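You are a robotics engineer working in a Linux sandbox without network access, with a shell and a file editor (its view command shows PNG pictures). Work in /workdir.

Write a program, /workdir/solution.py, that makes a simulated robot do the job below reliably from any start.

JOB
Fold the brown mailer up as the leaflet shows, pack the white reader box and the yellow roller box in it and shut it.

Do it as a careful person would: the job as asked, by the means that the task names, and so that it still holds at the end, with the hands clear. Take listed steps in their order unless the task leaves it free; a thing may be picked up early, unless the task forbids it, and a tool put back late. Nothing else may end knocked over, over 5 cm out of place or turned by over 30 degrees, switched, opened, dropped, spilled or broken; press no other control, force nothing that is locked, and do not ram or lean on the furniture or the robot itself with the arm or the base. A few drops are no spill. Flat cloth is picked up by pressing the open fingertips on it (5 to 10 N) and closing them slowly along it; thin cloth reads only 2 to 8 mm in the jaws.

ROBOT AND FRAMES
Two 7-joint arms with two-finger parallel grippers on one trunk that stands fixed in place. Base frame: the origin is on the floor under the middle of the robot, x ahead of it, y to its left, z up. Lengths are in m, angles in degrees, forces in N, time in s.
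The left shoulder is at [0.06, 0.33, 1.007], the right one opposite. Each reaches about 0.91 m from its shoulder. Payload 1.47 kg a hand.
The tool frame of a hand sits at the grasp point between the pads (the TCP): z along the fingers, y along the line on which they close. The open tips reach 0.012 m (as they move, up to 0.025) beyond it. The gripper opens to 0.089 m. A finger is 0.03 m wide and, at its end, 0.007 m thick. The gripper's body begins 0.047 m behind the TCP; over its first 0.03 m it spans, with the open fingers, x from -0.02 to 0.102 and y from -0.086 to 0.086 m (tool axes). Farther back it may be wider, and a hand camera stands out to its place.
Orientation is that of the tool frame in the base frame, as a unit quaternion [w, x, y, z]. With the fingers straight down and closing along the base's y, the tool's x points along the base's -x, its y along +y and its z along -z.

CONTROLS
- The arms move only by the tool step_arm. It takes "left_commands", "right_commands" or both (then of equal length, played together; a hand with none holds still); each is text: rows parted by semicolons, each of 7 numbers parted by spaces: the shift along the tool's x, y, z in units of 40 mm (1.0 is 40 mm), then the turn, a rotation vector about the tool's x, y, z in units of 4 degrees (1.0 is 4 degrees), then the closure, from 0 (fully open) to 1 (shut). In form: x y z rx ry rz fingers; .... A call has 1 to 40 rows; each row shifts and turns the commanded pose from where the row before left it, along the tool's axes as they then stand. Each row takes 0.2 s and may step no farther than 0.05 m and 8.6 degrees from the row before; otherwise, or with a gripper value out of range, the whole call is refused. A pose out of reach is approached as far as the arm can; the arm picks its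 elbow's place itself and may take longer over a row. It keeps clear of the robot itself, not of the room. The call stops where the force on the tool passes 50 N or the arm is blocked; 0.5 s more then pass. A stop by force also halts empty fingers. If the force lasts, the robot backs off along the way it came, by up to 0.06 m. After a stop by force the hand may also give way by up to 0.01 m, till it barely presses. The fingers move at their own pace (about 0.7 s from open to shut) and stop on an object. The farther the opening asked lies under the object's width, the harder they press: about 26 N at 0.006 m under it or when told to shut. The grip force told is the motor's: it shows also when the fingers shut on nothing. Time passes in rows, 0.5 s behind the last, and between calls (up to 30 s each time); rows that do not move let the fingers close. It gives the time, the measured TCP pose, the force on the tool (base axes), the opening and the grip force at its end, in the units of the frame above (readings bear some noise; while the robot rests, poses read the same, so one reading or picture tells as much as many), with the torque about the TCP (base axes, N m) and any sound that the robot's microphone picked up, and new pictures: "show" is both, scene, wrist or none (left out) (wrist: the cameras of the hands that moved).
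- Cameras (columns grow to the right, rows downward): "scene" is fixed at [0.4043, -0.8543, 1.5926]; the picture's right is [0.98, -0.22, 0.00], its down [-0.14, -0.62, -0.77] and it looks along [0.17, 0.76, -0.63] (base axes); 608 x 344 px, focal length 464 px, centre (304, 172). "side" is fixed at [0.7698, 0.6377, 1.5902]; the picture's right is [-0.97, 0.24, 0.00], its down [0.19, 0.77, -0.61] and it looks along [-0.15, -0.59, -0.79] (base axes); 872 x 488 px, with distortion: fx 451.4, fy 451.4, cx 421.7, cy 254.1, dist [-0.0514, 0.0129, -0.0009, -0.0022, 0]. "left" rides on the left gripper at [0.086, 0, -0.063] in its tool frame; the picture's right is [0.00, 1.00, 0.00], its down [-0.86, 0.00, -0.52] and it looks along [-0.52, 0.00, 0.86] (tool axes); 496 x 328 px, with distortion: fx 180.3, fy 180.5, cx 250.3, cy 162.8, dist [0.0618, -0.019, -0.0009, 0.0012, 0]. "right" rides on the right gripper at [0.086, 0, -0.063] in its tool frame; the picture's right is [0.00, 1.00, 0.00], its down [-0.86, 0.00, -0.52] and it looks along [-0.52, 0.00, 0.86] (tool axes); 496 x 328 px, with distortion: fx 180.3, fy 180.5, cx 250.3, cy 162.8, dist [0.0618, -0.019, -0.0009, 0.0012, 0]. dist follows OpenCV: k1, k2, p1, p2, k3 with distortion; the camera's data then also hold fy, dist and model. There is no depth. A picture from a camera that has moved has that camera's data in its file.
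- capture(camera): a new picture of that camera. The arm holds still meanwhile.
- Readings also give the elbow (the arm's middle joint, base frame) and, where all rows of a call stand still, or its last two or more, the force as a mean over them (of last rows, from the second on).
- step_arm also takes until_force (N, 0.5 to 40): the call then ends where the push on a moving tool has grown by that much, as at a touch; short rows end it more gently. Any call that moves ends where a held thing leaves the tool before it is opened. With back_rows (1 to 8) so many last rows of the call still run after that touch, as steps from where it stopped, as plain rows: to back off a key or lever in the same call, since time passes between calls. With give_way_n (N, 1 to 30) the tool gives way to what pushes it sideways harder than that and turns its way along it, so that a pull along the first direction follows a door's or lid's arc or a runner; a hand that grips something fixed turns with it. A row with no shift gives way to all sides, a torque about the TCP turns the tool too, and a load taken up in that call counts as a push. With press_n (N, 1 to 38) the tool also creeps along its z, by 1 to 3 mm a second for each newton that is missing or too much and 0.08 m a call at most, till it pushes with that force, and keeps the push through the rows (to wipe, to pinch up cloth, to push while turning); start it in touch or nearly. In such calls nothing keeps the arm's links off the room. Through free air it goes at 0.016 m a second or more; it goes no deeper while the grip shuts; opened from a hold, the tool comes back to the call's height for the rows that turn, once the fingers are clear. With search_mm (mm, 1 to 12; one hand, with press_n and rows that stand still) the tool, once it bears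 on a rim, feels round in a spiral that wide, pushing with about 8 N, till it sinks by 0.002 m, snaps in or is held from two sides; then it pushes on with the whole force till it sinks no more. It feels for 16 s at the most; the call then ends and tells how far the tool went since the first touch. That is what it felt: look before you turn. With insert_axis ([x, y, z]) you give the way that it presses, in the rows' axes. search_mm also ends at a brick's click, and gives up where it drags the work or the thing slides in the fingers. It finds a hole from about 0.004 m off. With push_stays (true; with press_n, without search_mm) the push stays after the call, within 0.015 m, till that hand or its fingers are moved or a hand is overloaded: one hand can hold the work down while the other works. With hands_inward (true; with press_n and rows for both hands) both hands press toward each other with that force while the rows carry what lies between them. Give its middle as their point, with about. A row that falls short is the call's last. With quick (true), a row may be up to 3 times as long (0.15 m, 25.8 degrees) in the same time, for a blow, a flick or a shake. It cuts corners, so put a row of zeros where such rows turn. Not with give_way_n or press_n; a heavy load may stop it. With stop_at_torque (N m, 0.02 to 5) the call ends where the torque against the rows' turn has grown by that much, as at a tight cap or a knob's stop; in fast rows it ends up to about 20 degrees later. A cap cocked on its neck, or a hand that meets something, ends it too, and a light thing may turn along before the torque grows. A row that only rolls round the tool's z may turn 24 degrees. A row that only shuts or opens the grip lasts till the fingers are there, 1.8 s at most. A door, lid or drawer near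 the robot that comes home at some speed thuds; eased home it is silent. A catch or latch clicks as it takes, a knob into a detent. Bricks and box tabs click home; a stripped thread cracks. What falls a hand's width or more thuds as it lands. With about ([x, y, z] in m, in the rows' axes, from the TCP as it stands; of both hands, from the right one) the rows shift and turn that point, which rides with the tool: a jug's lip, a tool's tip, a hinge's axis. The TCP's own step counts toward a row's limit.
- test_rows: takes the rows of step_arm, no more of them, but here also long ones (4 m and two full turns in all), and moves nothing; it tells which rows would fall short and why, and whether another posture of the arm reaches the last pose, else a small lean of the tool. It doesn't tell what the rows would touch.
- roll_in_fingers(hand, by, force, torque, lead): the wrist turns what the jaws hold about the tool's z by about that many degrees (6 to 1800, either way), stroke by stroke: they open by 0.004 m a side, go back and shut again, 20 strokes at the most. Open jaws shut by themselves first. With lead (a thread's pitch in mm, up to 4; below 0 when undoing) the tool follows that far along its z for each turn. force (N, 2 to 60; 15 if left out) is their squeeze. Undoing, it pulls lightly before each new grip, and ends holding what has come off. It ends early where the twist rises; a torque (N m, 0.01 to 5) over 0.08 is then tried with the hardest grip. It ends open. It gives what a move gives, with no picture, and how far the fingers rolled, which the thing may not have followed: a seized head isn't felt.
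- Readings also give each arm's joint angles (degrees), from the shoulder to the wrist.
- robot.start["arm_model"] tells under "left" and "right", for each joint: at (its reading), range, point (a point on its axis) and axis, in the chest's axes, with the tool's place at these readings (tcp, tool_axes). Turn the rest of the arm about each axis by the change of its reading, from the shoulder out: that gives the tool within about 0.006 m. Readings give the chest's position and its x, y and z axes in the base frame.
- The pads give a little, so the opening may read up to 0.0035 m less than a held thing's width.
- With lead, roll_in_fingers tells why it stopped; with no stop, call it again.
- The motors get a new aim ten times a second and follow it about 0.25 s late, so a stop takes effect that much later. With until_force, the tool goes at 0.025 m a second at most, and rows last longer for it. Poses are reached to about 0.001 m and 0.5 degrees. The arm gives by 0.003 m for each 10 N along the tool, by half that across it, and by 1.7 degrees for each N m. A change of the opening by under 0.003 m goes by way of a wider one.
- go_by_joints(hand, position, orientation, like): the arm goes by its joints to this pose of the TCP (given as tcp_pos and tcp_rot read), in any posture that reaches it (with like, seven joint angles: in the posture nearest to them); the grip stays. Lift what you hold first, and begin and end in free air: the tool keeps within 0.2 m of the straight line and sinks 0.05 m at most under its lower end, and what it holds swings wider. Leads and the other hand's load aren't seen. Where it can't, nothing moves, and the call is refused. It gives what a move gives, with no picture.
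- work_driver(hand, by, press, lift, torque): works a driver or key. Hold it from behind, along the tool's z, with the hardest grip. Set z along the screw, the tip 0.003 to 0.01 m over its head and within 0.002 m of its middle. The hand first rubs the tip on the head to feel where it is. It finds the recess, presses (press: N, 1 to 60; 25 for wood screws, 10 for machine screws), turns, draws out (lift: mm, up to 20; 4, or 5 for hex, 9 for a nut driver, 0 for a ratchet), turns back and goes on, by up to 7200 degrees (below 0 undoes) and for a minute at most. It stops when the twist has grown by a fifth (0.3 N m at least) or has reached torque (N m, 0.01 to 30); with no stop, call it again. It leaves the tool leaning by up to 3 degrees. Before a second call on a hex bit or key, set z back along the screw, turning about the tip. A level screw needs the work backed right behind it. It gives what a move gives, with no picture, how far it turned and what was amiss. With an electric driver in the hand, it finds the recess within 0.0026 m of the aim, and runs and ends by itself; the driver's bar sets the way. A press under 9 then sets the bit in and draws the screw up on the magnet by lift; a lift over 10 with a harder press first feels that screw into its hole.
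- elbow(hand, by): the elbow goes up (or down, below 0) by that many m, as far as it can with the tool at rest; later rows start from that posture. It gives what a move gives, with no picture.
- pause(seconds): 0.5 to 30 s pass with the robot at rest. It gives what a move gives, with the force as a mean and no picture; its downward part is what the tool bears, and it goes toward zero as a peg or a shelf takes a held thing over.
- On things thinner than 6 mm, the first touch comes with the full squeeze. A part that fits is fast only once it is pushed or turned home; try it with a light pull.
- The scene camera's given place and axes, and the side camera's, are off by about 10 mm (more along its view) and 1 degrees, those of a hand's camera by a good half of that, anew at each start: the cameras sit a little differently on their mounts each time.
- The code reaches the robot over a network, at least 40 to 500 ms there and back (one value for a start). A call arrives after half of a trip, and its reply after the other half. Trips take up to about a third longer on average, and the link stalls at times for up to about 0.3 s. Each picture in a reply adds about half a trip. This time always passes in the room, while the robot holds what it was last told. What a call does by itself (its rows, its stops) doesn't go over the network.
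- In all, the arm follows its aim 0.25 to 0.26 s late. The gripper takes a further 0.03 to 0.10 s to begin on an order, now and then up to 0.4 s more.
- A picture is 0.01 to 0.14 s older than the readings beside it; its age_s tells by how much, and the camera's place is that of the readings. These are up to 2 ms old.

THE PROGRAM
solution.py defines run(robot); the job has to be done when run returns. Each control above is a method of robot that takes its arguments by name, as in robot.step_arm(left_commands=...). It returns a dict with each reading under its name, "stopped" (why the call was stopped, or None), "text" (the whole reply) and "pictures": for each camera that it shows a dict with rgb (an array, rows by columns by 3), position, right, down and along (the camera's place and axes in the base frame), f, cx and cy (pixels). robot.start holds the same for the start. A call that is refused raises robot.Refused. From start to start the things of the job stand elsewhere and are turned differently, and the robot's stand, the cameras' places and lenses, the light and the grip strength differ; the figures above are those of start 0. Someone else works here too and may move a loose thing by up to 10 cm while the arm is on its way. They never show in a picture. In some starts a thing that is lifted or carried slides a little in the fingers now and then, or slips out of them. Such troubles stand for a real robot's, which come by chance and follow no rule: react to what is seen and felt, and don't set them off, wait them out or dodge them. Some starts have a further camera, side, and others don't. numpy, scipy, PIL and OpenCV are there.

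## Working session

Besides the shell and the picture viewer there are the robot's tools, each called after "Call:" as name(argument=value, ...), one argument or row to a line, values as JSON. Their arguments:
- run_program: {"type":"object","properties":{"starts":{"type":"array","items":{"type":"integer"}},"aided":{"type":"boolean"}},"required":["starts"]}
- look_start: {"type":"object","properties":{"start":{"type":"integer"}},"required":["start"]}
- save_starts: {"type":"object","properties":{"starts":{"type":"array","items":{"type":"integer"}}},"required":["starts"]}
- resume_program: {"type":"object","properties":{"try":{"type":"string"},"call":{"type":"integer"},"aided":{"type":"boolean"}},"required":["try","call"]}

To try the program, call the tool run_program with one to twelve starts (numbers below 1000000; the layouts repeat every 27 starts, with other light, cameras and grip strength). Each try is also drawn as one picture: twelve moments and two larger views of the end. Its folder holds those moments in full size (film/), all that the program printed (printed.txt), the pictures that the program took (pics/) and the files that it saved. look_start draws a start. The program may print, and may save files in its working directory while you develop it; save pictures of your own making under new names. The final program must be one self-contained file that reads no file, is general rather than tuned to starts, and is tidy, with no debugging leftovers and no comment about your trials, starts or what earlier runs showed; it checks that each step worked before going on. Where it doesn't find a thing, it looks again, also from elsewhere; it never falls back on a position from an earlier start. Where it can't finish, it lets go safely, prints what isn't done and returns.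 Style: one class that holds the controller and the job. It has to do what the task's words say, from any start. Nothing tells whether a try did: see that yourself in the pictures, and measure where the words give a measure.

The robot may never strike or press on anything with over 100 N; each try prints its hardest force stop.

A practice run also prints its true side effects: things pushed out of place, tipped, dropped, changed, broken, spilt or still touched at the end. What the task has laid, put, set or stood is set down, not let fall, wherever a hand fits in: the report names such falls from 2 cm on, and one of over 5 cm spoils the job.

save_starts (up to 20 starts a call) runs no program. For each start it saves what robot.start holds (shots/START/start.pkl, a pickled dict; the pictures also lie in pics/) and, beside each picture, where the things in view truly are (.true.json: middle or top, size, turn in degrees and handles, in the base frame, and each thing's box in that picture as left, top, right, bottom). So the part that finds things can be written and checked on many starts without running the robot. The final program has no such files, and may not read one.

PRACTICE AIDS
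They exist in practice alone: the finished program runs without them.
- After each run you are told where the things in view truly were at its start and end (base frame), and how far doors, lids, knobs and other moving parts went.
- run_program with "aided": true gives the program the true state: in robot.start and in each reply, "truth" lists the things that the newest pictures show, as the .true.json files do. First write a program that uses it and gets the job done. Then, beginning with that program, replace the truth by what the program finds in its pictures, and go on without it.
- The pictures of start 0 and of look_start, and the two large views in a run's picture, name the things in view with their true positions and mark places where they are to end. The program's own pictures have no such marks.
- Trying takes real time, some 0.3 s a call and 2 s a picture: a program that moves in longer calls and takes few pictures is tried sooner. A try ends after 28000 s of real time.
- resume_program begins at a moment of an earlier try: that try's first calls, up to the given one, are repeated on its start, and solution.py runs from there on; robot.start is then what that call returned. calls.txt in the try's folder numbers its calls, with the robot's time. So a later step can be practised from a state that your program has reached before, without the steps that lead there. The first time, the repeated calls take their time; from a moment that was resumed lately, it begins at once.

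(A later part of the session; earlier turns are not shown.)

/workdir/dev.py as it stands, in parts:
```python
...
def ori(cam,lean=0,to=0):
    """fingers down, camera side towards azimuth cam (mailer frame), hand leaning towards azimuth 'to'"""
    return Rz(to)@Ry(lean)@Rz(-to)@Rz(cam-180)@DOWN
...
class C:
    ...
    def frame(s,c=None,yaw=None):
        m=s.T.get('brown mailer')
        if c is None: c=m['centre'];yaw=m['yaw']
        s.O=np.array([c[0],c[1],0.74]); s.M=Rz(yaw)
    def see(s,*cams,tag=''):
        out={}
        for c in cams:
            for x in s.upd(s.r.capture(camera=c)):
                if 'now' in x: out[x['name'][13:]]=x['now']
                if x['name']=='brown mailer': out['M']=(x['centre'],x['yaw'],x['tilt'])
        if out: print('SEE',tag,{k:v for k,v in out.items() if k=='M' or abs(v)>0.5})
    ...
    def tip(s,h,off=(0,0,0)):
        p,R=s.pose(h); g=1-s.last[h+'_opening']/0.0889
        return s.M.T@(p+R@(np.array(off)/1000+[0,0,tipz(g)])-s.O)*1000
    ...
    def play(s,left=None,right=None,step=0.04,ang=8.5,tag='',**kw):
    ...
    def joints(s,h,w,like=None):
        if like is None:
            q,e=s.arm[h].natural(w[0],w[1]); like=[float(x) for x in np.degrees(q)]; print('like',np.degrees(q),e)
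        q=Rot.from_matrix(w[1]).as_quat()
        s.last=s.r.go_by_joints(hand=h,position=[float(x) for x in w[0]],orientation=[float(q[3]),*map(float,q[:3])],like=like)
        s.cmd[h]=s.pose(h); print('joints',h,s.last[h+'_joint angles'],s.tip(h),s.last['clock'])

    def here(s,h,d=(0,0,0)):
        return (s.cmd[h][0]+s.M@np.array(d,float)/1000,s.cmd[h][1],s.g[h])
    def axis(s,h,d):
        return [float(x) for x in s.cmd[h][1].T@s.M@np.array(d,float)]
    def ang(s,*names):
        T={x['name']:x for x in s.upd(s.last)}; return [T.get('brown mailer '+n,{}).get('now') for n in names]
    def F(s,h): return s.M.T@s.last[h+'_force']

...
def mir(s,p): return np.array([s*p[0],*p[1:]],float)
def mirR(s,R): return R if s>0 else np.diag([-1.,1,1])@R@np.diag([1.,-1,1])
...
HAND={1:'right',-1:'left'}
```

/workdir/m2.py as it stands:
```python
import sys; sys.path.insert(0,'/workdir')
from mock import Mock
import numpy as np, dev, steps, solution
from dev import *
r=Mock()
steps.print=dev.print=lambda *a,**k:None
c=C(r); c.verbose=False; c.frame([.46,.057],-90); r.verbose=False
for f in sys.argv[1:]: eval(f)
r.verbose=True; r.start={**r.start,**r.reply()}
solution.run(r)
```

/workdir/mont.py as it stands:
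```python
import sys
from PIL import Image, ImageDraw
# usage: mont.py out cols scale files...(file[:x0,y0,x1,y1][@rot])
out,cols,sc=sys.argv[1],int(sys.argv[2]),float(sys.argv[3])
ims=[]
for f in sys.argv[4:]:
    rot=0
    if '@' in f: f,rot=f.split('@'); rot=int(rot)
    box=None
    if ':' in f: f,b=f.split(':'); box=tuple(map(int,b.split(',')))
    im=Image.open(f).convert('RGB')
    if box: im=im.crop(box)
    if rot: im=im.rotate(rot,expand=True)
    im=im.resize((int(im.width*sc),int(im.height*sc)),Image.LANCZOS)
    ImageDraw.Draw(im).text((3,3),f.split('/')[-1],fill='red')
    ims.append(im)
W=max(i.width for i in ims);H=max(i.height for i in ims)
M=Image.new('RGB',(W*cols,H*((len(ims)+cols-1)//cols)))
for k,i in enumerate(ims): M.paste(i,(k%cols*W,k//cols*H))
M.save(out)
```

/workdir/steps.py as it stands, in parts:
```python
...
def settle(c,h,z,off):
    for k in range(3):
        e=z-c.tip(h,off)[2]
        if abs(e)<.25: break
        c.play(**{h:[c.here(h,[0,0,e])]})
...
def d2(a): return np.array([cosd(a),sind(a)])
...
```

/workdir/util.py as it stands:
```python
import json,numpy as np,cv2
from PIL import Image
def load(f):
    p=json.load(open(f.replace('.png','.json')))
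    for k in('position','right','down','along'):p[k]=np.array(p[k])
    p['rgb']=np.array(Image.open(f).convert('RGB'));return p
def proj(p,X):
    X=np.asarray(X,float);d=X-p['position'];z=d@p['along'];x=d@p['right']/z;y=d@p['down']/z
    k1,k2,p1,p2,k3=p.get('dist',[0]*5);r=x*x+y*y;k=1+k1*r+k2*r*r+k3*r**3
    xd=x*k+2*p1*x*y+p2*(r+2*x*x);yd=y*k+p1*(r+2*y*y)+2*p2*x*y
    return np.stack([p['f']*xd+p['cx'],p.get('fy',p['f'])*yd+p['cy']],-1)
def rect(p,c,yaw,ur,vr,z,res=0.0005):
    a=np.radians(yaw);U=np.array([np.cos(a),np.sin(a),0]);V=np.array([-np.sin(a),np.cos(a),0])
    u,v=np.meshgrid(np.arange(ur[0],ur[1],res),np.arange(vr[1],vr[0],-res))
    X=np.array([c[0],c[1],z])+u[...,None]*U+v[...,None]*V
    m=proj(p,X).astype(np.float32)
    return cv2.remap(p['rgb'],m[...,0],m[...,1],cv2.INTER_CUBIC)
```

```bash
cd /workdir
cat >> steps.py <<'EOF'
def lifts(c,s,V=-8,N=6):
    h=HAND[s]; R=mirR(s,ori(-90,1,180)); nm=[h+x for x in(' outer wall',' wall top',' inner wall')]
    def A(q,d=4.6): return c.W(mir(s,[q[0],V,q[1]]),R,1,(0,s*d,0))
    def log(t): print(t,'tip',c.tip(h),'F',c.F(h),c.ang(*nm))
    off=(0,s*4.6,0)
    c.joints(h,A((232,110))); c.see(h,'side')
    c.play(**{h:[A((230,30)),A((229,1.2))]}); settle(c,h,.4,off)
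    c.play(**{h:[c.here(h)]*7},press_n=N,insert_axis=c.axis(h,[-s,0,0])); log('edge')
    r=s*c.tip(h,off)[0]-98.3
    P=lambda a,r:np.array([98.3,1.2])+r*d2(a)+.9*d2(a-90)
    c.play(**{h:[A(P(a,r-np.interp(a,[0,6,12],[1.5,3,3.5]))) for a in range(2,21,2)]}); log('20')
    c.play(**{h:[A(P(a,r-3.5)) for a in range(23,48,3)]}); log('47')
    c.play(**{h:[A(P(a,r-3.5)) for a in (40,33,26)]+[A(P(22,r+8)),A((238,45))]}); log('free')
def pinch_ears(c,s):
    h=HAND[s]; R=mirR(s,ori(-90,12,-90)); nm=[h+' front ear',h+' back ear','front wall','back wall','lid']
    W=lambda u,z,g:c.W(mir(s,[u,2,z]),R,g)
    def log(t): print(t,'tip',c.tip(h),'op %.1f'%(c.last[h+'_opening']*1000),'F',c.F(h),c.ang(*nm))
    c.play(**{h:[c.here(h,[0,0,30]),c.here(h,[0,-10,120])]}); c.joints(h,W(99,120,1)); c.see(h)
    c.play(**{h:[W(99,90,.6),W(99,24,.6),W(98,24,.8),W(96,24,.9),W(95,24,1),W(95,24,1)]}); log('pinched')
    for z in(18,12,7): c.play(**{h:[W(95,z+3,1),W(95,z,1)]}); log(z)
def roll(c,s,V=-8):
    h=HAND[s]; R=mirR(s,ori(-90,12,-90)); nm=[h+x for x in(' outer wall',' wall top',' inner wall',' front ear',' back ear')]+['front wall','back wall']
    def A(q,w,d=4.6): return c.W(mir(s,[q[0],V,q[1]]),R,1-w/88.9,(0,s*(w/2+d),0))
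    def log(t): print(t,'tip',c.tip(h),'op %.1f'%(c.last[h+'_opening']*1000),'F',c.F(h),c.ang(*nm))
    P=lambda a,r:np.array([98.3,1.2])+r*d2(a)+1.2*d2(a-90)
    c.play(**{h:[A((230,45),0,11.5),A((226,20),0,11.5)]+[A(P(a,125)-[0,16],0,11.5) for a in range(17,91,6)]}); log('up')
    def Q(t,r):
        t2=min(t,100); f=90+t
        return np.array([98.3,62.2])+6.9*d2(90+t2)+r*d2(f)+1.25*d2(f-90)
    c.play(**{h:[A(Q(t,45),0,11.5) for t in range(0,41,8)]}); log(40); c.see(h,'side')
    c.play(**{h:[A(Q(45+4.5*i,44),6.5*i) for i in range(1,11)]}); log(90); c.see(h,'side')
    def P3(t,r):
        q=Q(t,r); return A(q,100-q[0],0)
    c.play(**{h:[P3(t,r) for t,r in((95,45),(100,44),(110,42),(120,40))]}); log(120)
    c.play(**{h:[P3(t,r) for t,r in((130,38),(140,36),(150,33))]}); log(150); c.see(h,'side')
    c.play(**{h:[P3(t,r) for t,r in((160,32),(170,32),(180,32))]}); log(180); c.see(h,'side')
    c.play(**{h:[c.W(mir(s,[95,V,30]),R,.95)]*3}); log('pinch'); c.see(h,'side','scene')
    c.play(**{h:[c.W(mir(s,[95,V,30]),R,.7)]*3}); log('open')
EOF
cat > solution.py <<'EOF'
import sys; sys.path.insert(0,'/workdir')
from steps import *
def run(robot):
    c=C(robot); c.verbose=False; c.frame([.462,.0555],-89.9)
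    lifts(c,-1); pinch_ears(c,1); roll(c,-1)
EOF
python3 m2.py "c.joints('right',c.W([55,-20,5],ori(0,12,0),1))" "c.joints('left',c.W([-170,10,95],ori(180,25,180),1))"
```

```text
  3 lifts:124        t   12 hands  99 arms  201 bodyz  178   65 minx  323  327  [   6   -6    0  140   -1   46 -173]
  4 lifts:125        t   14 hands  99 arms  218 bodyz   70   65 minx  329  327  [   6   10    0  144   -2   26 -172]
  5 settle:6         t   15 hands  99 arms  218 bodyz   69   65 minx  337  327  [   6   10    0  144   -2   26 -172]
  6 lifts:126        t   17 hands  99 arms  218 bodyz   69   65 minx  337  327  [   6   10    0  144   -2   26 -172]
  7 lifts:129        t   20 hands  99 arms  217 bodyz   78   65 minx  334  327  [   8    3    0  143   -2   34 -171]
  8 lifts:130        t   23 hands  99 arms  189 bodyz  125   65 minx  333  327  [  12   -3    0  140   -1   43 -166]
  9 lifts:131        t   25 hands  99 arms  209 bodyz  113   65 minx  329  327  [   5    2    0  144   -2   34 -173]
 10 pinch_ears:136   t   26 hands  99 arms  218 bodyz  113  125 minx  329  322  [ 39   5   0 126  14  41 118]
 11 pinch_ears:136   t   30 hands  99 arms  213 bodyz  113  180 minx  329  316  [  38    4    0  129  -12   37 -133]
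 12 pinch_ears:137   t   33 hands  99 arms  246 bodyz  113   84 minx  329  320  [  37   17    0  132  -19   23 -126]
 13 pinch_ears:138   t   34 hands  99 arms  246 bodyz  113   78 minx  329  323  [  37   18    0  132  -19   22 -126]
 14 pinch_ears:138   t   35 hands  99 arms  246 bodyz  113   72 minx  329  324  [  37   19    0  132  -20   21 -125]
 15 pinch_ears:138   t   36 hands  99 arms  246 bodyz  113   67 minx  329  325  [  37   20    0  131  -21   20 -125]
 16 roll:144         t   41 hands  99 arms  117 bodyz   81   67 minx  281  325  [  24   -8    0  146   -9   31 -148]
 17 roll:148         t   43 hands  69 arms   81 bodyz  163   67 minx  294  325  [  28   -4    0  143  -11   31 -142]
 18 roll:149         t   46 hands  51 arms   70 bodyz  119   67 minx  299  325  [  27    2    0  145  -14   23 -141]
 19 roll:152         t   47 hands  44 arms   77 bodyz  101   67 minx  301  325  [  27    6    0  145  -16   20 -138]
 20 roll:153         t   49 hands  61 arms   90 bodyz   94   67 minx  301  325  [  26    6    0  146  -17   18 -138]
 21 roll:154         t   50 hands  76 arms   98 bodyz   89   67 minx  300  325  [  25    6    0  147  -17   17 -139]
 22 roll:155         t   52 hands  83 arms  101 bodyz   90   67 minx  300  325  [  25    6    0  147  -17   17 -139]
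 23 roll:156         t   53 hands  75 arms  101 bodyz   90   67 minx  300  325  [  25    6    0  147  -17   17 -139]
```

```bash
cd /workdir && python3 - <<'EOF'
s=open('steps.py').read()
s=s.replace("c.here(h,[0,-10,120])]}); c.joints(h,W(99,120,1)); c.see(h)","c.here(h,[0,-10,100]),c.here(h,[s*70,-40,120])]}); c.joints(h,c.W(mir(s,[125,-60,125]),R,1)); c.play(**{h:[W(99,110,1)]}); c.see(h)")
open('steps.py','w').write(s)
EOF
```

```text
(no output)
```

Call:
resume_program(
  try="023_start25",
  call=75,
  aided=true,
)

```text
start 25: the program ran to its end; ended at 205 s after 36 calls; force stops 0; side effects: spares right front ear is still touched; spares right back ear is still touched; spares left front ear is still touched; picture: runs/025_start25/film.png
truly, at the start (base frame, m): brown mailer middle [0.459, 0.057, 0.741], turned -91.0 degrees; white reader box middle [0.629, -0.264, 0.749], turned 149.0 degrees; brown mailer inside top [0.463, 0.057, 0.743], turned -91.0 degrees; yellow roller box middle [0.692, 0.27, 0.749], turned 108.0 degrees; brown mailer left inner wall middle [0.461, 0.253, 0.741], turned to 0.0 degrees (shut 90.0, open 0.0); brown mailer left wall top middle [0.461, 0.22, 0.741], turned to 0.0 degrees (shut 90.0, open 0.0); brown mailer left outer wall middle [0.461, 0.186, 0.741], turned to -0.0 degrees (shut 90.0, open 0.0); brown mailer left front ear middle [0.375, 0.178, 0.741], turned to -0.0 degrees (shut 90.0, open 0.0); red keypad box middle [0.508, 0.344, 0.749], turned -99.0 degrees; brown mailer left back ear middle [0.546, 0.176, 0.741], turned to 0.0 degrees (shut 90.0, open 0.0); spare printer module middle [0.607, 0.294, 0.756], turned -68.0 degrees; brown mailer front wall middle [0.373, 0.058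, 0.741], turned to 0.0 degrees (shut 90.0, open 0.0); brown mailer right inner wall middle [0.458, -0.139, 0.741], turned to 0.0 degrees (shut 90.0, open 0.0); brown mailer right wall top middle [0.458, -0.106, 0.741], turned to 0.0 degrees (shut 90.0, open 0.0); brown mailer left lid wing middle [0.633, 0.165, 0.741], turned to 0.0 degrees (shut 90.0, open 0.0); brown mailer back wall middle [0.547, 0.056, 0.741], turned to -0.0 degrees (shut 90.0, open 0.0)
truly, at the end (base frame, m): brown mailer middle [0.462, 0.058, 0.741], turned -90.0 degrees; white reader box middle [0.629, -0.264, 0.749], turned 149.0 degrees; yellow roller box middle [0.692, 0.27, 0.749], turned 108.0 degrees; brown mailer right front ear middle [0.428, -0.037, 0.773], turned to 88.9 degrees (shut 90.0, open 0.0); brown mailer left front ear middle [0.427, 0.155, 0.773], turned to 85.0 degrees (shut 90.0, open 0.0); brown mailer right back ear middle [0.499, -0.037, 0.774], turned to 88.8 degrees (shut 90.0, open 0.0); brown mailer right outer wall middle [0.463, -0.071, 0.742], turned to 0.2 degrees (shut 90.0, open 0.0); brown mailer left back ear middle [0.498, 0.158, 0.774], turned to 78.7 degrees (shut 90.0, open 0.0); brown mailer left outer wall middle [0.461, 0.187, 0.742], turned to 0.3 degrees (shut 90.0, open 0.0); brown mailer right wall top middle [0.463, -0.105, 0.742], turned to -0.0 degrees (shut 90.0, open 0.0); brown mailer left wall top middle [0.461, 0.221, 0.742], turned to 0.1 degrees (shut 90.0, open 0.0); brown mailer left lid wing middle [0.529, 0.168, 0.857], turned to 0.5 degrees (shut 90.0, open 0.0); brown mailer right inner wall middle [0.463, -0.138, 0.742], turned to -0.0 degrees (shut 90.0, open 0.0); brown mailer front wall middle [0.402, 0.058, 0.772],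 turned to 84.2 degrees (shut 90.0, open 0.0); brown mailer right lid wing middle [0.53, -0.051, 0.857], turned to 0.2 degrees (shut 90.0, open 0.0); brown mailer back wall middle [0.523, 0.059, 0.772], turned to 81.4 degrees (shut 90.0, open 0.0)
truly, parts that move: brown mailer left inner wall turns from 90 (shut) to 0 (open) degrees: 0 at the start, 0 to 12.9 on the way, 0 at the end; brown mailer left wall top turns from 90 (shut) to 0 (open) degrees: 0 at the start, -0.1 to 13.3 on the way, 0.1 at the end; brown mailer left outer wall turns from 90 (shut) to 0 (open) degrees: -0 at the start, -0 to 6.9 on the way, 0.3 at the end; brown mailer left front ear turns from 90 (shut) to 0 (open) degrees: -0 at the start, -0 to 114.2 on the way, 85 at the end; brown mailer left back ear turns from 90 (shut) to 0 (open) degrees: 0 at the start, 0 to 78.8 on the way, 78.7 at the end; brown mailer front wall turns from 90 (shut) to 0 (open) degrees: 0 at the start, 0 to 84.2 on the way, 84.2 at the end; brown mailer right inner wall turns from 90 (shut) to 0 (open) degrees: 0 at the start, 0 to 0 on the way, -0 at the end; brown mailer right wall top turns from 90 (shut) to 0 (open) degrees: 0 at the start, 0 to 0 on the way, -0 at the end
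  0.6  2.3] [0.0, -0.1, 0.1]
20 tip [-222.8   -8.6   43.9] F [-4.6  0.4  0.7] [6.9, 13.3, 12.9]
47 tip [-188.5   -8.5   94.2] F [ 0.1 -0.7 -0.3] [0.9, 0.1, 0.0]
free tip [-241.6   -7.6   45.4] F [-0.7  0.1  0.2] [0.9, 0.1, 0.0]
like [  40.3   -7.5    0.   142.   -12.9   37.  -130.1] 6.852599263887005e-08
joints right [42.8, -7.5, -2.6, 141.8, -13.1, 37.4, -130.0] [125.2 -59.6 125.2] 168.4
SEE  {'M': ([0.462, 0.056, 0.741], -90.0, 0), 'right front ear': 78.1, 'right back ear': 81.7, 'left outer wall': 0.9, 'lid': 6.6, 'left front ear': 78.3, 'left back ear': 78.8}
pinched tip [94.6  1.8 24.3] op 3.1 F [-0.  -1.8  2.1] [87.8, 88.1, 68.9, 66.3, None]
18 tip [92.3  2.1 24.2] op 3.1 F [ 0.5 -5.8 12.2] [90.1, 90.4, 69.1, 66.3, None]
12 tip [89.2  2.2 23.4] op 3.1 F [-0.3 -6.8 20.2] [93.7, 93.9, 70.1, 66.9, None]
7 tip [92.1  2.1 14.5] op 3.1 F [ 0.7 -5.5 14.5] [90.4, 90.5, 78.7, 75.9, None]
up tip [-113.    -7.2  110.5] op 0.0 F [ 0.5 -0.2  0.6] [0.3, None, None, 78.2, 78.7, 79.2, 76.5]
40 tip [-76.6  -7.4 102.9] op 0.0 F [-0.3 -0.1  0.5] [None, None, None, 78.2, 78.7, 79.3, 76.6]
SEE  {'M': ([0.462, 0.058, 0.742], -90.0, 0), 'right front ear': 90.1, 'right back ear': 90.2, 'left front ear': 78.2, 'left back ear': 78.7, 'front wall': 79.3, 'back wall': 76.6, 'lid': 6.4}
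90 tip [-84.1  -7.1  63.1] op 64.9 F [ 0.   1.  -0.4] [0.3, 0.1, None, 78.2, 78.7, 79.4, None]
SEE  {'M': ([0.462, 0.058, 0.742], -90.0, 0), 'right front ear': 90.0, 'right back ear': 90.1, 'left front ear': 78.2, 'left back ear': 78.7, 'front wall': 79.5}
120 tip [-75.4  -3.4  47.5] op 45.0 F [1.6 4.7 3.4] [0.3, None, None, 103.9, 78.7, 83.4, 80.6]
150 tip [-84.   -4.1  37.9] op 28.4 F [1.9 3.8 4.2] [0.3, 0.1, None, 114.2, 78.7, 83.4, None]
SEE  {'M': ([0.462, 0.058, 0.741], -90.0, 0), 'right front ear': 89.1, 'right back ear': 89.0, 'left front ear': 113.8, 'left back ear': 78.7, 'front wall': 83.4}
180 tip [-92.5  -5.4  33.6] op 27.2 F [0.9 1.1 6.5] [0.3, 0.1, None, 94.0, 78.7, 83.7, None]
SEE  {'M': ([0.462, 0.058, 0.741], -90.0, 0), 'right front ear': 89.0, 'left front ear': 93.9, 'right back ear': 88.9, 'left back ear': 78.7, 'front wall': 83.7}
pinch tip [-92.9  -5.1  33.3] op 27.2 F [1.1 1.6 5.7] [0.3, 0.1, None, 93.5, 78.7, 84.0, None]
SEE  {'M': ([0.462, 0.058, 0.741], -90.0, 0), 'right front ear': 88.9, 'left front ear': 93.5, 'right back ear': 88.8, 'left back ear': 78.7, 'front wall': 84.1}
open tip [-94.   -3.9  34.3] op 29.8 F [0.  4.1 6. ] [0.3, 0.1, None, 85.0, 78.7, 84.2, None]
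```

```bash
cd /workdir && cat >> steps.py <<'EOF'
def strip(t1,t2,r):
    """point on the outer face, r from the top hinge"""
    return np.array([98.3,1.2])+61*d2(t1)+r*d2(t1+t2)+1.25*d2(t1+t2-90)
def side(c,s,V=-30,N=6,part=(1,2,3)):
    h=HAND[s]; R=mirR(s,ori(-90,.5,180)); nm=[h+x for x in(' outer wall',' wall top',' inner wall',' front ear',' back ear')]+['front wall','back wall']
    def A(q,w=0,d=4.6): return c.W(mir(s,[q[0],V,q[1]]),R,1-w/88.9,(0,s*(w/2+d),0))
    def log(t): print(t,'tip',c.tip(h),'op %.1f'%(c.last[h+'_opening']*1000),'F',c.F(h),c.ang(*nm))
    off=(0,s*4.6,0)
    if 1 in part:
        c.joints(h,A((232,110))); c.see(h,'side')
        c.play(**{h:[A((231,30)),A((231,1.2))]}); settle(c,h,.4,off)
        c.play(**{h:[c.here(h)]*7},press_n=N,insert_axis=c.axis(h,[-s,0,0])); log('edge')
        r=s*c.tip(h,off)[0]-159.3
        P=lambda a,r:np.array([159.3,1.2])+r*d2(a)+.8*d2(a-90)
        for rng in((2,21,2),(23,42,3),(44,60,3)):
            c.play(**{h:[A(P(a,r-np.interp(a,[0,30,60],[3,3,2.5]))) for a in range(*rng)]}); log(rng)
        c.play(**{h:[A(P(a,r-2)) for a in (50,42,34)]+[A(P(30,r+10)),A((231,12),0,11.5)]}); log('free')
    if 2 in part:
        c.play(**{h:[A(strip(0,a,67)-[0,15],0,11.5) for a in range(24,91,6)]}); log('90')
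        c.play(**{h:[A(strip(0,92,50),6.5*i,11.5) for i in range(0,11)]}); log('opened'); c.see(h,'side')
        for rng in((5,46,5),(50,86,5)):
            c.play(**{h:[A(strip(t,93+t/12,50),65,np.interp(t,[15,45],[11.5,4.6]))  for t in range(*rng)]}); log(rng)
        c.see(h,'side')
    if 3 in part:
        def P3(t,r):
            f=90+t; q=np.array([91.4,62.2])+r*d2(f)+1.25*d2(f-90); return A(q,100-q[0],0)
        c.play(**{h:[P3(t,r) for t,r in((100,43),(110,42),(120,40))]}); log(120)
        c.play(**{h:[P3(t,r) for t,r in((130,38),(140,36),(150,33))]}); log(150); c.see(h,'side')
        c.play(**{h:[P3(t,r) for t,r in((160,32),(170,32),(180,32))]}); log(180); c.see(h,'side')
        c.play(**{h:[c.W(mir(s,[95,V,30]),R,.95)]*3}); log('pinch'); c.see(h,'side','scene')
        c.play(**{h:[c.W(mir(s,[95,V,30]),R,.7)]*3}); log('open')
EOF
cat > solution.py <<'EOF'
import sys; sys.path.insert(0,'/workdir')
from steps import *
def run(robot):
    c=C(robot); c.verbose=False; c.frame([.462,.0555],-89.9)
    side(c,-1)
EOF
python3 m2.py "c.joints('right',c.W([55,-20,5],ori(0,12,0),1))" "c.joints('left',c.W([-170,10,95],ori(180,25,180),1))" | awk '{print $2,$5,$6,$7,$8,$NF}' | tr '\n' ';'
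```

```text
side:166 hands 99 arms 201 -173];side:167 hands 99 arms 222 -173];settle:6 hands 99 arms 222 -173];side:168 hands 99 arms 222 -173];side:172 hands 99 arms 219 -172];side:172 hands 99 arms 214 -170];side:172 hands 99 arms 201 -168];side:173 hands 99 arms 214 -174];side:175 hands 99 arms 174 -164];side:176 hands 99 arms 175 -168];side:178 hands 81 arms 119 -159];side:178 hands 30 arms 78 -153];side:183 hands 22 arms 77 -151];side:184 hands 37 arms 85 -152];side:185 hands 54 arms 94 -153];side:186 hands 60 arms 96 -153];side:187 hands 52 arms 96 -153];
```

Call:
resume_program(
  try="023_start25",
  call=75,
  aided=true,
)

```text
start 25: the program ran to its end; ended at 186 s after 30 calls; force stops 0; side effects: spares is still touched; picture: runs/026_start25/film.png
truly, at the start (base frame, m): brown mailer middle [0.459, 0.057, 0.741], turned -91.0 degrees; white reader box middle [0.629, -0.264, 0.749], turned 149.0 degrees; brown mailer inside top [0.463, 0.057, 0.743], turned -91.0 degrees; yellow roller box middle [0.692, 0.27, 0.749], turned 108.0 degrees; brown mailer left inner wall middle [0.461, 0.253, 0.741], turned to 0.0 degrees (shut 90.0, open 0.0); brown mailer left wall top middle [0.461, 0.22, 0.741], turned to 0.0 degrees (shut 90.0, open 0.0); brown mailer left outer wall middle [0.461, 0.186, 0.741], turned to -0.0 degrees (shut 90.0, open 0.0); brown mailer left front ear middle [0.375, 0.178, 0.741], turned to -0.0 degrees (shut 90.0, open 0.0); red keypad box middle [0.508, 0.344, 0.749], turned -99.0 degrees; brown mailer left back ear middle [0.546, 0.176, 0.741], turned to 0.0 degrees (shut 90.0, open 0.0); spare printer module middle [0.607, 0.294, 0.756], turned -68.0 degrees; brown mailer front wall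 middle [0.373, 0.058, 0.741], turned to 0.0 degrees (shut 90.0, open 0.0); brown mailer right inner wall middle [0.458, -0.139, 0.741], turned to 0.0 degrees (shut 90.0, open 0.0); brown mailer right wall top middle [0.458, -0.106, 0.741], turned to 0.0 degrees (shut 90.0, open 0.0); brown mailer left lid wing middle [0.633, 0.165, 0.741], turned to 0.0 degrees (shut 90.0, open 0.0); brown mailer back wall middle [0.547, 0.056, 0.741], turned to -0.0 degrees (shut 90.0, open 0.0)
truly, at the end (base frame, m): brown mailer middle [0.462, 0.056, 0.741], turned -90.0 degrees; white reader box middle [0.629, -0.264, 0.749], turned 149.0 degrees; brown mailer inside top [0.466, 0.056, 0.743], turned -90.0 degrees; yellow roller box middle [0.692, 0.27, 0.749], turned 108.0 degrees; brown mailer left front ear middle [0.418, 0.155, 0.777], turned to 78.3 degrees (shut 90.0, open 0.0); brown mailer right front ear middle [0.418, -0.045, 0.777], turned to 78.1 degrees (shut 90.0, open 0.0); brown mailer left outer wall middle [0.462, 0.185, 0.742], turned to 0.0 degrees (shut 90.0, open 0.0); brown mailer front wall middle [0.395, 0.055, 0.77], turned to 69.1 degrees (shut 90.0, open 0.0); brown mailer left back ear middle [0.508, 0.156, 0.778], turned to 78.7 degrees (shut 90.0, open 0.0); brown mailer right outer wall middle [0.463, -0.073, 0.742], turned to 0.1 degrees (shut 90.0, open 0.0); brown mailer right back ear middle [0.508, -0.043, 0.778], turned to 81.7 degrees (shut 90.0, open 0.0); brown mailer left wall top middle [0.462, 0.218, 0.742], turned to -0.1 degrees (shut 90.0, open 0.0); brown mailer right wall top middle [0.463, -0.107, 0.742], turned to -0.0 degrees (shut 90.0, open 0.0); brown mailer back wall middle [0.531, 0.056, 0.77], turned to 66.4 degrees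 (shut 90.0, open 0.0); brown mailer left inner wall middle [0.462, 0.252, 0.742], turned to 0.1 degrees (shut 90.0, open 0.0); brown mailer left lid wing middle [0.559, 0.165, 0.851], turned to 0.5 degrees (shut 90.0, open 0.0)
truly, parts that move: brown mailer left inner wall turns from 90 (shut) to 0 (open) degrees: 0 at the start, 0 to 0.1 on the way, 0.1 at the end; brown mailer left wall top turns from 90 (shut) to 0 (open) degrees: 0 at the start, -0.1 to 0 on the way, -0.1 at the end; brown mailer left outer wall turns from 90 (shut) to 0 (open) degrees: -0 at the start, -0 to -0 on the way, 0 at the end; brown mailer left front ear turns from 90 (shut) to 0 (open) degrees: -0 at the start, -0 to 89.1 on the way, 78.3 at the end; brown mailer left back ear turns from 90 (shut) to 0 (open) degrees: 0 at the start, 0 to 78.8 on the way, 78.7 at the end; brown mailer front wall turns from 90 (shut) to 0 (open) degrees: 0 at the start, 0 to 69.1 on the way, 69.1 at the end; brown mailer right inner wall turns from 90 (shut) to 0 (open) degrees: 0 at the start, 0 to 0 on the way, -0 at the end; brown mailer right wall top turns from 90 (shut) to 0 (open) degrees: 0 at the start, 0 to 0 on the way, -0 at the end
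 -1.6, 45.7, -172.5] [-236.6  -30.4  110.2] 145.9
SEE  {'M': ([0.462, 0.056, 0.741], -90.0, 0), 'right front ear': 78.1, 'front wall': 69.1, 'right back ear': 81.7, 'back wall': 66.4, 'lid': 6.6}
edge tip [-229.1  -28.8    3. ] op 0.0 F [-3.6 -0.4  5.8] [0.0, -0.1, 0.1, 78.3, None, 69.1, 66.4]
(2, 21, 2) tip [-221.6  -30.9   19.6] op 0.0 F [-0.  -1.1  0. ] [0.0, -0.1, 0.1, 78.3, None, 69.1, 66.4]
(23, 42, 3) tip [-211.   -30.8   41.1] op 0.0 F [ 1.3 -0.3  0. ] [0.0, -0.1, 0.1, 78.3, 78.8, 69.1, 66.4]
(44, 60, 3) tip [-196.7  -30.2   54.2] op 0.0 F [ 0.4  0.7 -0.9] [0.0, -0.1, 0.1, 78.3, 78.8, 69.1, 66.4]
free tip [-242.1  -30.5   12.7] op 0.0 F [-0.  -0.3 -0.1] [0.0, -0.1, 0.1, 78.3, None, 69.1, 66.4]
90 tip [-170.9  -30.5   53.5] op 0.0 F [ 0.1 -0.   0.2] [0.0, -0.1, 0.1, 78.3, 78.8, 69.1, 66.4]
opened tip [-201.3  -30.2   51.8] op 65.1 F [-0.4 -0.2  0.1] [0.0, -0.1, 0.1, 78.3, 78.8, 69.1, 66.4]
SEE  {'M': ([0.462, 0.056, 0.741], -90.0, 0), 'right front ear': 78.1, 'front wall': 69.1, 'right back ear': 81.7, 'left front ear': 78.3, 'back wall': 66.4, 'left back ear': 78.8}
(5, 46, 5) tip [-139.4  -29.6   76.6] op 65.1 F [0.1 0.6 0.2] [0.0, -0.1, 0.1, 78.3, 78.8, 69.1, 66.4]
(50, 86, 5) tip [-90.  -29.8  59.2] op 65.1 F [-0.4  0.4  1.4] [0.0, -0.1, 0.1, 78.3, 78.8, 69.1, 66.4]
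SEE  {'M': ([0.462, 0.056, 0.741], -90.0, 0), 'right front ear': 78.1, 'left front ear': 78.3, 'front wall': 69.1, 'right back ear': 81.7, 'left back ear': 78.8, 'back wall': 66.4}
120 tip [-78.  -29.9  43.3] op 44.6 F [0.5 0.3 0.4] [0.0, -0.1, 0.1, 86.1, 78.8, 69.1, 66.4]
150 tip [-85.9 -29.9  33.8] op 26.1 F [ 0.1 -1.2 -0.5] [0.0, -0.1, 0.1, 87.1, 78.8, 69.1, 66.4]
SEE  {'M': ([0.462, 0.056, 0.741], -90.0, 0), 'left front ear': 87.3, 'right front ear': 78.1, 'front wall': 69.1, 'left back ear': 78.8, 'right back ear': 81.7, 'back wall': 66.4}
180 tip [-94.8 -29.6  30.1] op 9.6 F [-0.6 -0.3  0.6] [0.0, -0.1, 0.1, 86.3, 78.8, 69.1, 66.4]
SEE  {'M': ([0.462, 0.056, 0.741], -90.0, 0), 'left front ear': 86.7, 'right front ear': 78.1, 'front wall': 69.1, 'left back ear': 78.8, 'right back ear': 81.7, 'back wall': 66.4}
pinch tip [-94.8 -30.1  29.7] op 5.3 F [-0.3 -0.5 -1.2] [0.0, -0.1, 0.1, 89.1, 78.7, 69.1, 66.4]
SEE  {'M': ([0.462, 0.056, 0.741], -90.0, 0), 'left front ear': 89.1, 'right front ear': 78.1, 'front wall': 69.1, 'left back ear': 78.7, 'right back ear': 81.7, 'back wall': 66.4}
open tip [-95.  -30.4  29.7] op 26.0 F [-0.5  0.1  0.5] [0.0, -0.1, 0.1, 78.3, 78.7, 69.1, 66.4]
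```

```bash
cd /workdir && head -5 runs/025_start25/printed.txt; sed -n 76,86p runs/026_start25/calls.txt; ls runs/026_start25/pics | head -30; f=$(ls runs/026_start25/pics/*left.png | head -1); python3 - <<EOF
from util import *
p=load("$f")
im=rect(p,[.462,.0555],-90,(-.26,-.14),(-.08,.08),.7425,.0002)
for u in range(-260,-140,10):
    x=int((u+260)/.2); cv2.line(im,(x,0),(x,12),(255,0,0),1); cv2.putText(im,str(-u),(x-12,26),0,.4,(255,255,0))
for v in range(-80,80,10):
    y=int((80-v)/.2); cv2.line(im,(0,y),(12,y),(255,0,0),1); cv2.putText(im,str(v),(14,y+4),0,.4,(255,255,0))
Image.fromarray(im).save('v/a.png')
EOF
python3 mont.py v/b.png 2 1.6 $f v/a.png
```

```text
like [   6.    -6.2    0.   140.4   -1.4   46.  -172.9] 5.100605039559567e-08
joints left [7.0, -6.2, -0.9, 140.3, -1.5, 46.1, -172.8] [-236.3   -8.2  110.3] 145.9
SEE  {'M': ([0.462, 0.056, 0.741], -90.0, 0), 'right front ear': 78.1, 'front wall': 69.1, 'right back ear': 81.7, 'back wall': 66.4, 'lid': 6.6}
edge tip [-234.5   -7.7    0.3] F [-6.4  0.6  2.3] [0.0, -0.1, 0.1]
20 tip [-222.8   -8.6   43.9] F [-4.6  0.4  0.7] [6.9, 13.3, 12.9]
76 145.9 s go_by_joints
77 146.2 s capture
78 146.7 s capture
79 148.6 s step_arm
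80 149.6 s step_arm
81 151.8 s step_arm
82 154.7 s step_arm
83 157.0 s step_arm
84 159.0 s step_arm
85 160.8 s step_arm
86 164.1 s step_arm
102_left.json
102_left.png
103_side.json
103_side.png
115_left.json
115_left.png
116_side.json
116_side.png
120_left.json
120_left.png
121_side.json
121_side.png
124_left.json
124_left.png
125_side.json
125_side.png
127_left.json
127_left.png
128_side.json
128_side.png
131_left.json
131_left.png
132_side.json
132_side.png
133_scene.json
133_scene.png
```

View /workdir/v/b.png

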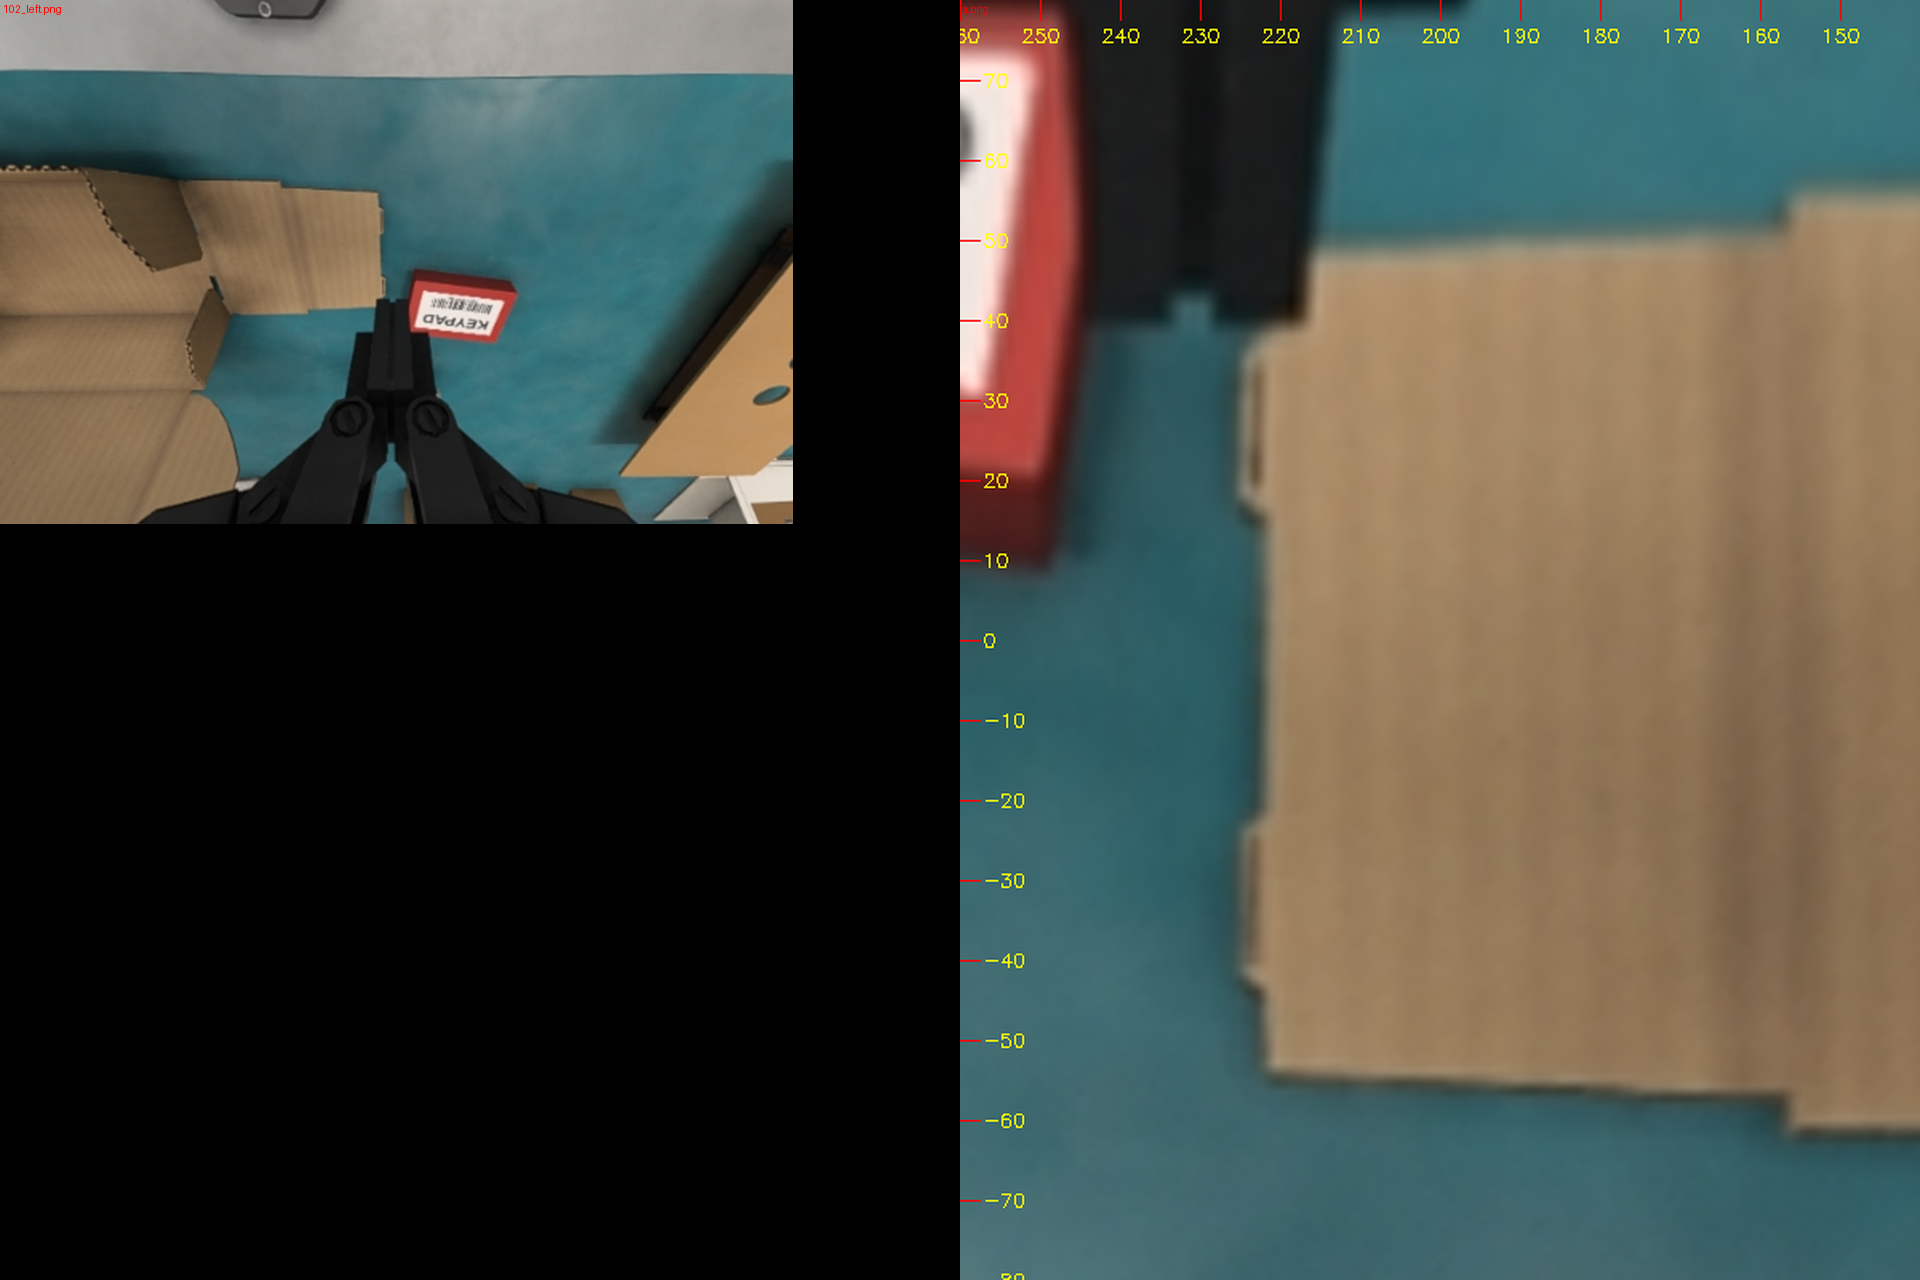

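```bash
cd /workdir
python3 - <<'EOF'
s=open('steps.py').read()
a=s.rindex("        c.joints(h,A((232,110)))"); b=s.rindex("    if 2 in part:")
s=s[:a]+'''        R0=mirR(s,ori(180,1,180)); off=(15,0,0); B=lambda q:c.W(mir(s,[q[0],-5,q[1]]),R0,1,off)
        c.joints(h,B((230,110))); c.see(h,'side')
        c.play(**{h:[B((229,30)),B((229,1.2))]}); settle(c,h,.4,off)
        c.play(**{h:[c.here(h)]*7},press_n=N,insert_axis=c.axis(h,[-s,0,0])); log('edge')
        r=s*c.tip(h,off)[0]-159.3
        P=lambda a,r:np.array([159.3,1.2])+r*d2(a)+.8*d2(a-90)
        for rng in((2,21,2),(23,42,3),(44,60,3)):
            c.play(**{h:[B(P(a,r-np.interp(a,[0,30,60],[3,3,2.5]))) for a in range(*rng)]}); log(rng)
        c.play(**{h:[B(P(a,r-2)) for a in (50,42,34)]+[B(P(30,r+10)),B((232,60)),A((233,60),0,11.5),A((231,12),0,11.5)]}); log('free')
'''+s[b:]
open('steps.py','w').write(s)
EOF
python3 m2.py "c.joints('right',c.W([55,-20,5],ori(0,12,0),1))" "c.joints('left',c.W([-170,10,95],ori(180,25,180),1))" | awk '{print $2,$5,$6,$7,$8,$NF}' | tr '\n' ';'
```

```text
side:167 hands 99 arms 188 -84];side:168 hands 99 arms 187 -83];settle:6 hands 99 arms 197 -83];side:169 hands 99 arms 197 -83];side:173 hands 99 arms 184 -82];side:173 hands 99 arms 169 -81];side:173 hands 99 arms 153 -79];side:174 hands 99 arms 169 -174];side:176 hands 99 arms 174 -164];side:177 hands 99 arms 175 -168];side:179 hands 81 arms 119 -159];side:179 hands 30 arms 78 -153];side:184 hands 22 arms 77 -151];side:185 hands 37 arms 85 -152];side:186 hands 54 arms 94 -153];side:187 hands 60 arms 96 -153];side:188 hands 52 arms 96 -153];
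```

Call:
resume_program(
  try="023_start25",
  call=75,
  aided=true,
)

```text
start 25: the program ran to its end; ended at 189 s after 32 calls; force stops 0; side effects: spares is still touched; picture: runs/027_start25/film.png
truly, at the start (base frame, m): brown mailer middle [0.459, 0.057, 0.741], turned -91.0 degrees; white reader box middle [0.629, -0.264, 0.749], turned 149.0 degrees; brown mailer inside top [0.463, 0.057, 0.743], turned -91.0 degrees; yellow roller box middle [0.692, 0.27, 0.749], turned 108.0 degrees; brown mailer left inner wall middle [0.461, 0.253, 0.741], turned to 0.0 degrees (shut 90.0, open 0.0); brown mailer left wall top middle [0.461, 0.22, 0.741], turned to 0.0 degrees (shut 90.0, open 0.0); brown mailer left outer wall middle [0.461, 0.186, 0.741], turned to -0.0 degrees (shut 90.0, open 0.0); brown mailer left front ear middle [0.375, 0.178, 0.741], turned to -0.0 degrees (shut 90.0, open 0.0); red keypad box middle [0.508, 0.344, 0.749], turned -99.0 degrees; brown mailer left back ear middle [0.546, 0.176, 0.741], turned to 0.0 degrees (shut 90.0, open 0.0); spare printer module middle [0.607, 0.294, 0.756], turned -68.0 degrees; brown mailer front wall middle [0.373, 0.058, 0.741], turned to 0.0 degrees (shut 90.0, open 0.0); brown mailer right inner wall middle [0.458, -0.139, 0.741], turned to 0.0 degrees (shut 90.0, open 0.0); brown mailer right wall top middle [0.458, -0.106, 0.741], turned to 0.0 degrees (shut 90.0, open 0.0); brown mailer left lid wing middle [0.633, 0.165, 0.741], turned to 0.0 degrees (shut 90.0, open 0.0); brown mailer back wall middle [0.547, 0.056, 0.741], turned to -0.0 degrees (shut 90.0, open 0.0)
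truly, at the end (base frame, m): brown mailer middle [0.462, 0.055, 0.741], turned -90.0 degrees; white reader box middle [0.629, -0.264, 0.749], turned 149.0 degrees; brown mailer inside top [0.466, 0.055, 0.743], turned -90.0 degrees; yellow roller box middle [0.692, 0.27, 0.749], turned 108.0 degrees; brown mailer left front ear middle [0.418, 0.155, 0.777], turned to 78.3 degrees (shut 90.0, open 0.0); brown mailer right front ear middle [0.419, -0.045, 0.777], turned to 78.1 degrees (shut 90.0, open 0.0); brown mailer left outer wall middle [0.462, 0.184, 0.742], turned to 0.2 degrees (shut 90.0, open 0.0); brown mailer front wall middle [0.395, 0.055, 0.77], turned to 69.2 degrees (shut 90.0, open 0.0); brown mailer left back ear middle [0.508, 0.155, 0.778], turned to 78.7 degrees (shut 90.0, open 0.0); brown mailer right outer wall middle [0.463, -0.074, 0.742], turned to 0.1 degrees (shut 90.0, open 0.0); brown mailer right back ear middle [0.508, -0.043, 0.778], turned to 81.7 degrees (shut 90.0, open 0.0); brown mailer left wall top middle [0.462, 0.218, 0.742], turned to -0.5 degrees (shut 90.0, open 0.0); brown mailer left inner wall middle [0.462, 0.241, 0.764], turned to 49.8 degrees (shut 90.0, open 0.0); brown mailer right wall top middle [0.463, -0.108, 0.742], turned to -0.0 degrees (shut 90.0, open 0.0); brown mailer back wall middle [0.531, 0.055, 0.77], turned to 66.4 degrees (shut 90.0, open 0.0); brown mailer left lid wing middle [0.559, 0.165, 0.851], turned to 0.5 degrees (shut 90.0, open 0.0)
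truly, parts that move: brown mailer left inner wall turns from 90 (shut) to 0 (open) degrees: 0 at the start, 0 to 88.8 on the way, 49.8 at the end; brown mailer left wall top turns from 90 (shut) to 0 (open) degrees: 0 at the start, -0.5 to 13.9 on the way, -0.5 at the end; brown mailer left outer wall turns from 90 (shut) to 0 (open) degrees: -0 at the start, -0.1 to 5.6 on the way, 0.2 at the end; brown mailer left front ear turns from 90 (shut) to 0 (open) degrees: -0 at the start, -0 to 89.3 on the way, 78.3 at the end; brown mailer left back ear turns from 90 (shut) to 0 (open) degrees: 0 at the start, 0 to 78.8 on the way, 78.7 at the end; brown mailer front wall turns from 90 (shut) to 0 (open) degrees: 0 at the start, 0 to 69.2 on the way, 69.2 at the end; brown mailer right inner wall turns from 90 (shut) to 0 (open) degrees: 0 at the start, 0 to 0 on the way, -0 at the end; brown mailer right wall top turns from 90 (shut) to 0 (open) degrees: 0 at the start, 0 to 0 on the way, -0 at the end
6.6}
edge tip [-240.4   -5.     1.4] op 0.0 F [-6.   0.6  0.6] [0.0, -0.1, 0.1, 78.3, None, 69.1, 66.4]
(2, 21, 2) tip [-236.3   -4.9   23.1] op 0.0 F [-10.   -1.    2.4] [-0.0, 10.0, 10.5, 78.3, None, 69.1, 66.4]
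(23, 42, 3) tip [-223.2   -5.    44.1] op 0.0 F [-7.9 -2.4  5.4] [-0.1, 13.9, 30.5, 78.3, 78.8, 69.1, 66.4]
(44, 60, 3) tip [-206.    -4.7   56.7] op 0.0 F [-2.4 -0.5  2.8] [-0.0, 13.4, 51.6, 78.3, 78.8, 69.1, 66.4]
free tip [-239.2  -29.3   13.1] op 0.0 F [-0.  -1.1 -0.9] [0.4, 1.1, 23.0, 78.3, None, 69.1, 66.4]
90 tip [-172.4  -30.7   53.2] op 0.0 F [-0.5 -1.4  1.1] [5.6, 11.5, 81.2, 78.3, 78.8, 69.1, 66.4]
opened tip [-202.6  -30.8   51.4] op 65.6 F [-0.8 -0.8  0.3] [4.3, 9.1, 88.7, 78.3, 78.8, 69.1, 66.4]
SEE  {'M': ([0.462, 0.055, 0.741], -90.0, 0), 'right front ear': 78.1, 'left inner wall': 88.8, 'front wall': 69.1, 'left wall top': 9.1, 'right back ear': 81.7, 'left outer wall': 4.4, 'left front ear': 78.3, 'back wall': 66.4, 'left back ear': 78.8}
(5, 46, 5) tip [-139.3  -30.2   76.4] op 65.6 F [0.6 0.4 0.4] [0.2, -0.5, 49.8, 78.3, 78.8, 69.1, 66.4]
(50, 86, 5) tip [-90.6 -30.5  58.8] op 65.6 F [ 1.3  0.4 -0.2] [0.2, -0.5, 49.8, 78.3, 78.7, 69.1, 66.4]
SEE  {'M': ([0.462, 0.055, 0.741], -90.0, 0), 'left front ear': 78.3, 'right front ear': 78.1, 'front wall': 69.1, 'right back ear': 81.7, 'left back ear': 78.7, 'left inner wall': 49.8, 'back wall': 66.4}
120 tip [-77.7 -30.6  42.9] op 44.5 F [ 0.3 -0.3 -0.4] [0.2, -0.5, 49.8, 85.8, 78.7, 69.2, 66.4]
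150 tip [-87.1 -30.3  34.4] op 26.3 F [ 0.2  0.2 -0.2] [0.2, -0.5, 49.8, 85.6, 78.7, 69.2, 66.4]
SEE  {'M': ([0.462, 0.055, 0.741], -90.0, 0), 'left front ear': 86.1, 'right front ear': 78.1, 'front wall': 69.2, 'left back ear': 78.7, 'right back ear': 81.7, 'left inner wall': 49.8, 'back wall': 66.4}
180 tip [-94.8 -30.8  29.6] op 9.5 F [-0.5 -1.2 -0.3] [0.2, -0.5, 49.8, 86.0, 78.7, 69.2, 66.4]
SEE  {'M': ([0.462, 0.055, 0.741], -90.0, 0), 'left front ear': 86.4, 'right front ear': 78.1, 'front wall': 69.2, 'left back ear': 78.7, 'right back ear': 81.7, 'left inner wall': 49.8, 'back wall': 66.4}
pinch tip [-94.2 -30.2  29.8] op 5.2 F [-1.4  0.2  0.1] [0.2, -0.5, 49.8, 89.3, 78.7, 69.2, 66.4]
SEE  {'M': ([0.462, 0.055, 0.741], -90.0, 0), 'left front ear': 89.3, 'right front ear': 78.1, 'front wall': 69.2, 'left back ear': 78.7, 'right back ear': 81.7, 'left inner wall': 49.8, 'back wall': 66.4}
open tip [-94.2 -30.4  29.8] op 27.2 F [ 1.2  0.1 -0.2] [0.2, -0.5, 49.8, 78.3, 78.7, 69.2, 66.4]
```

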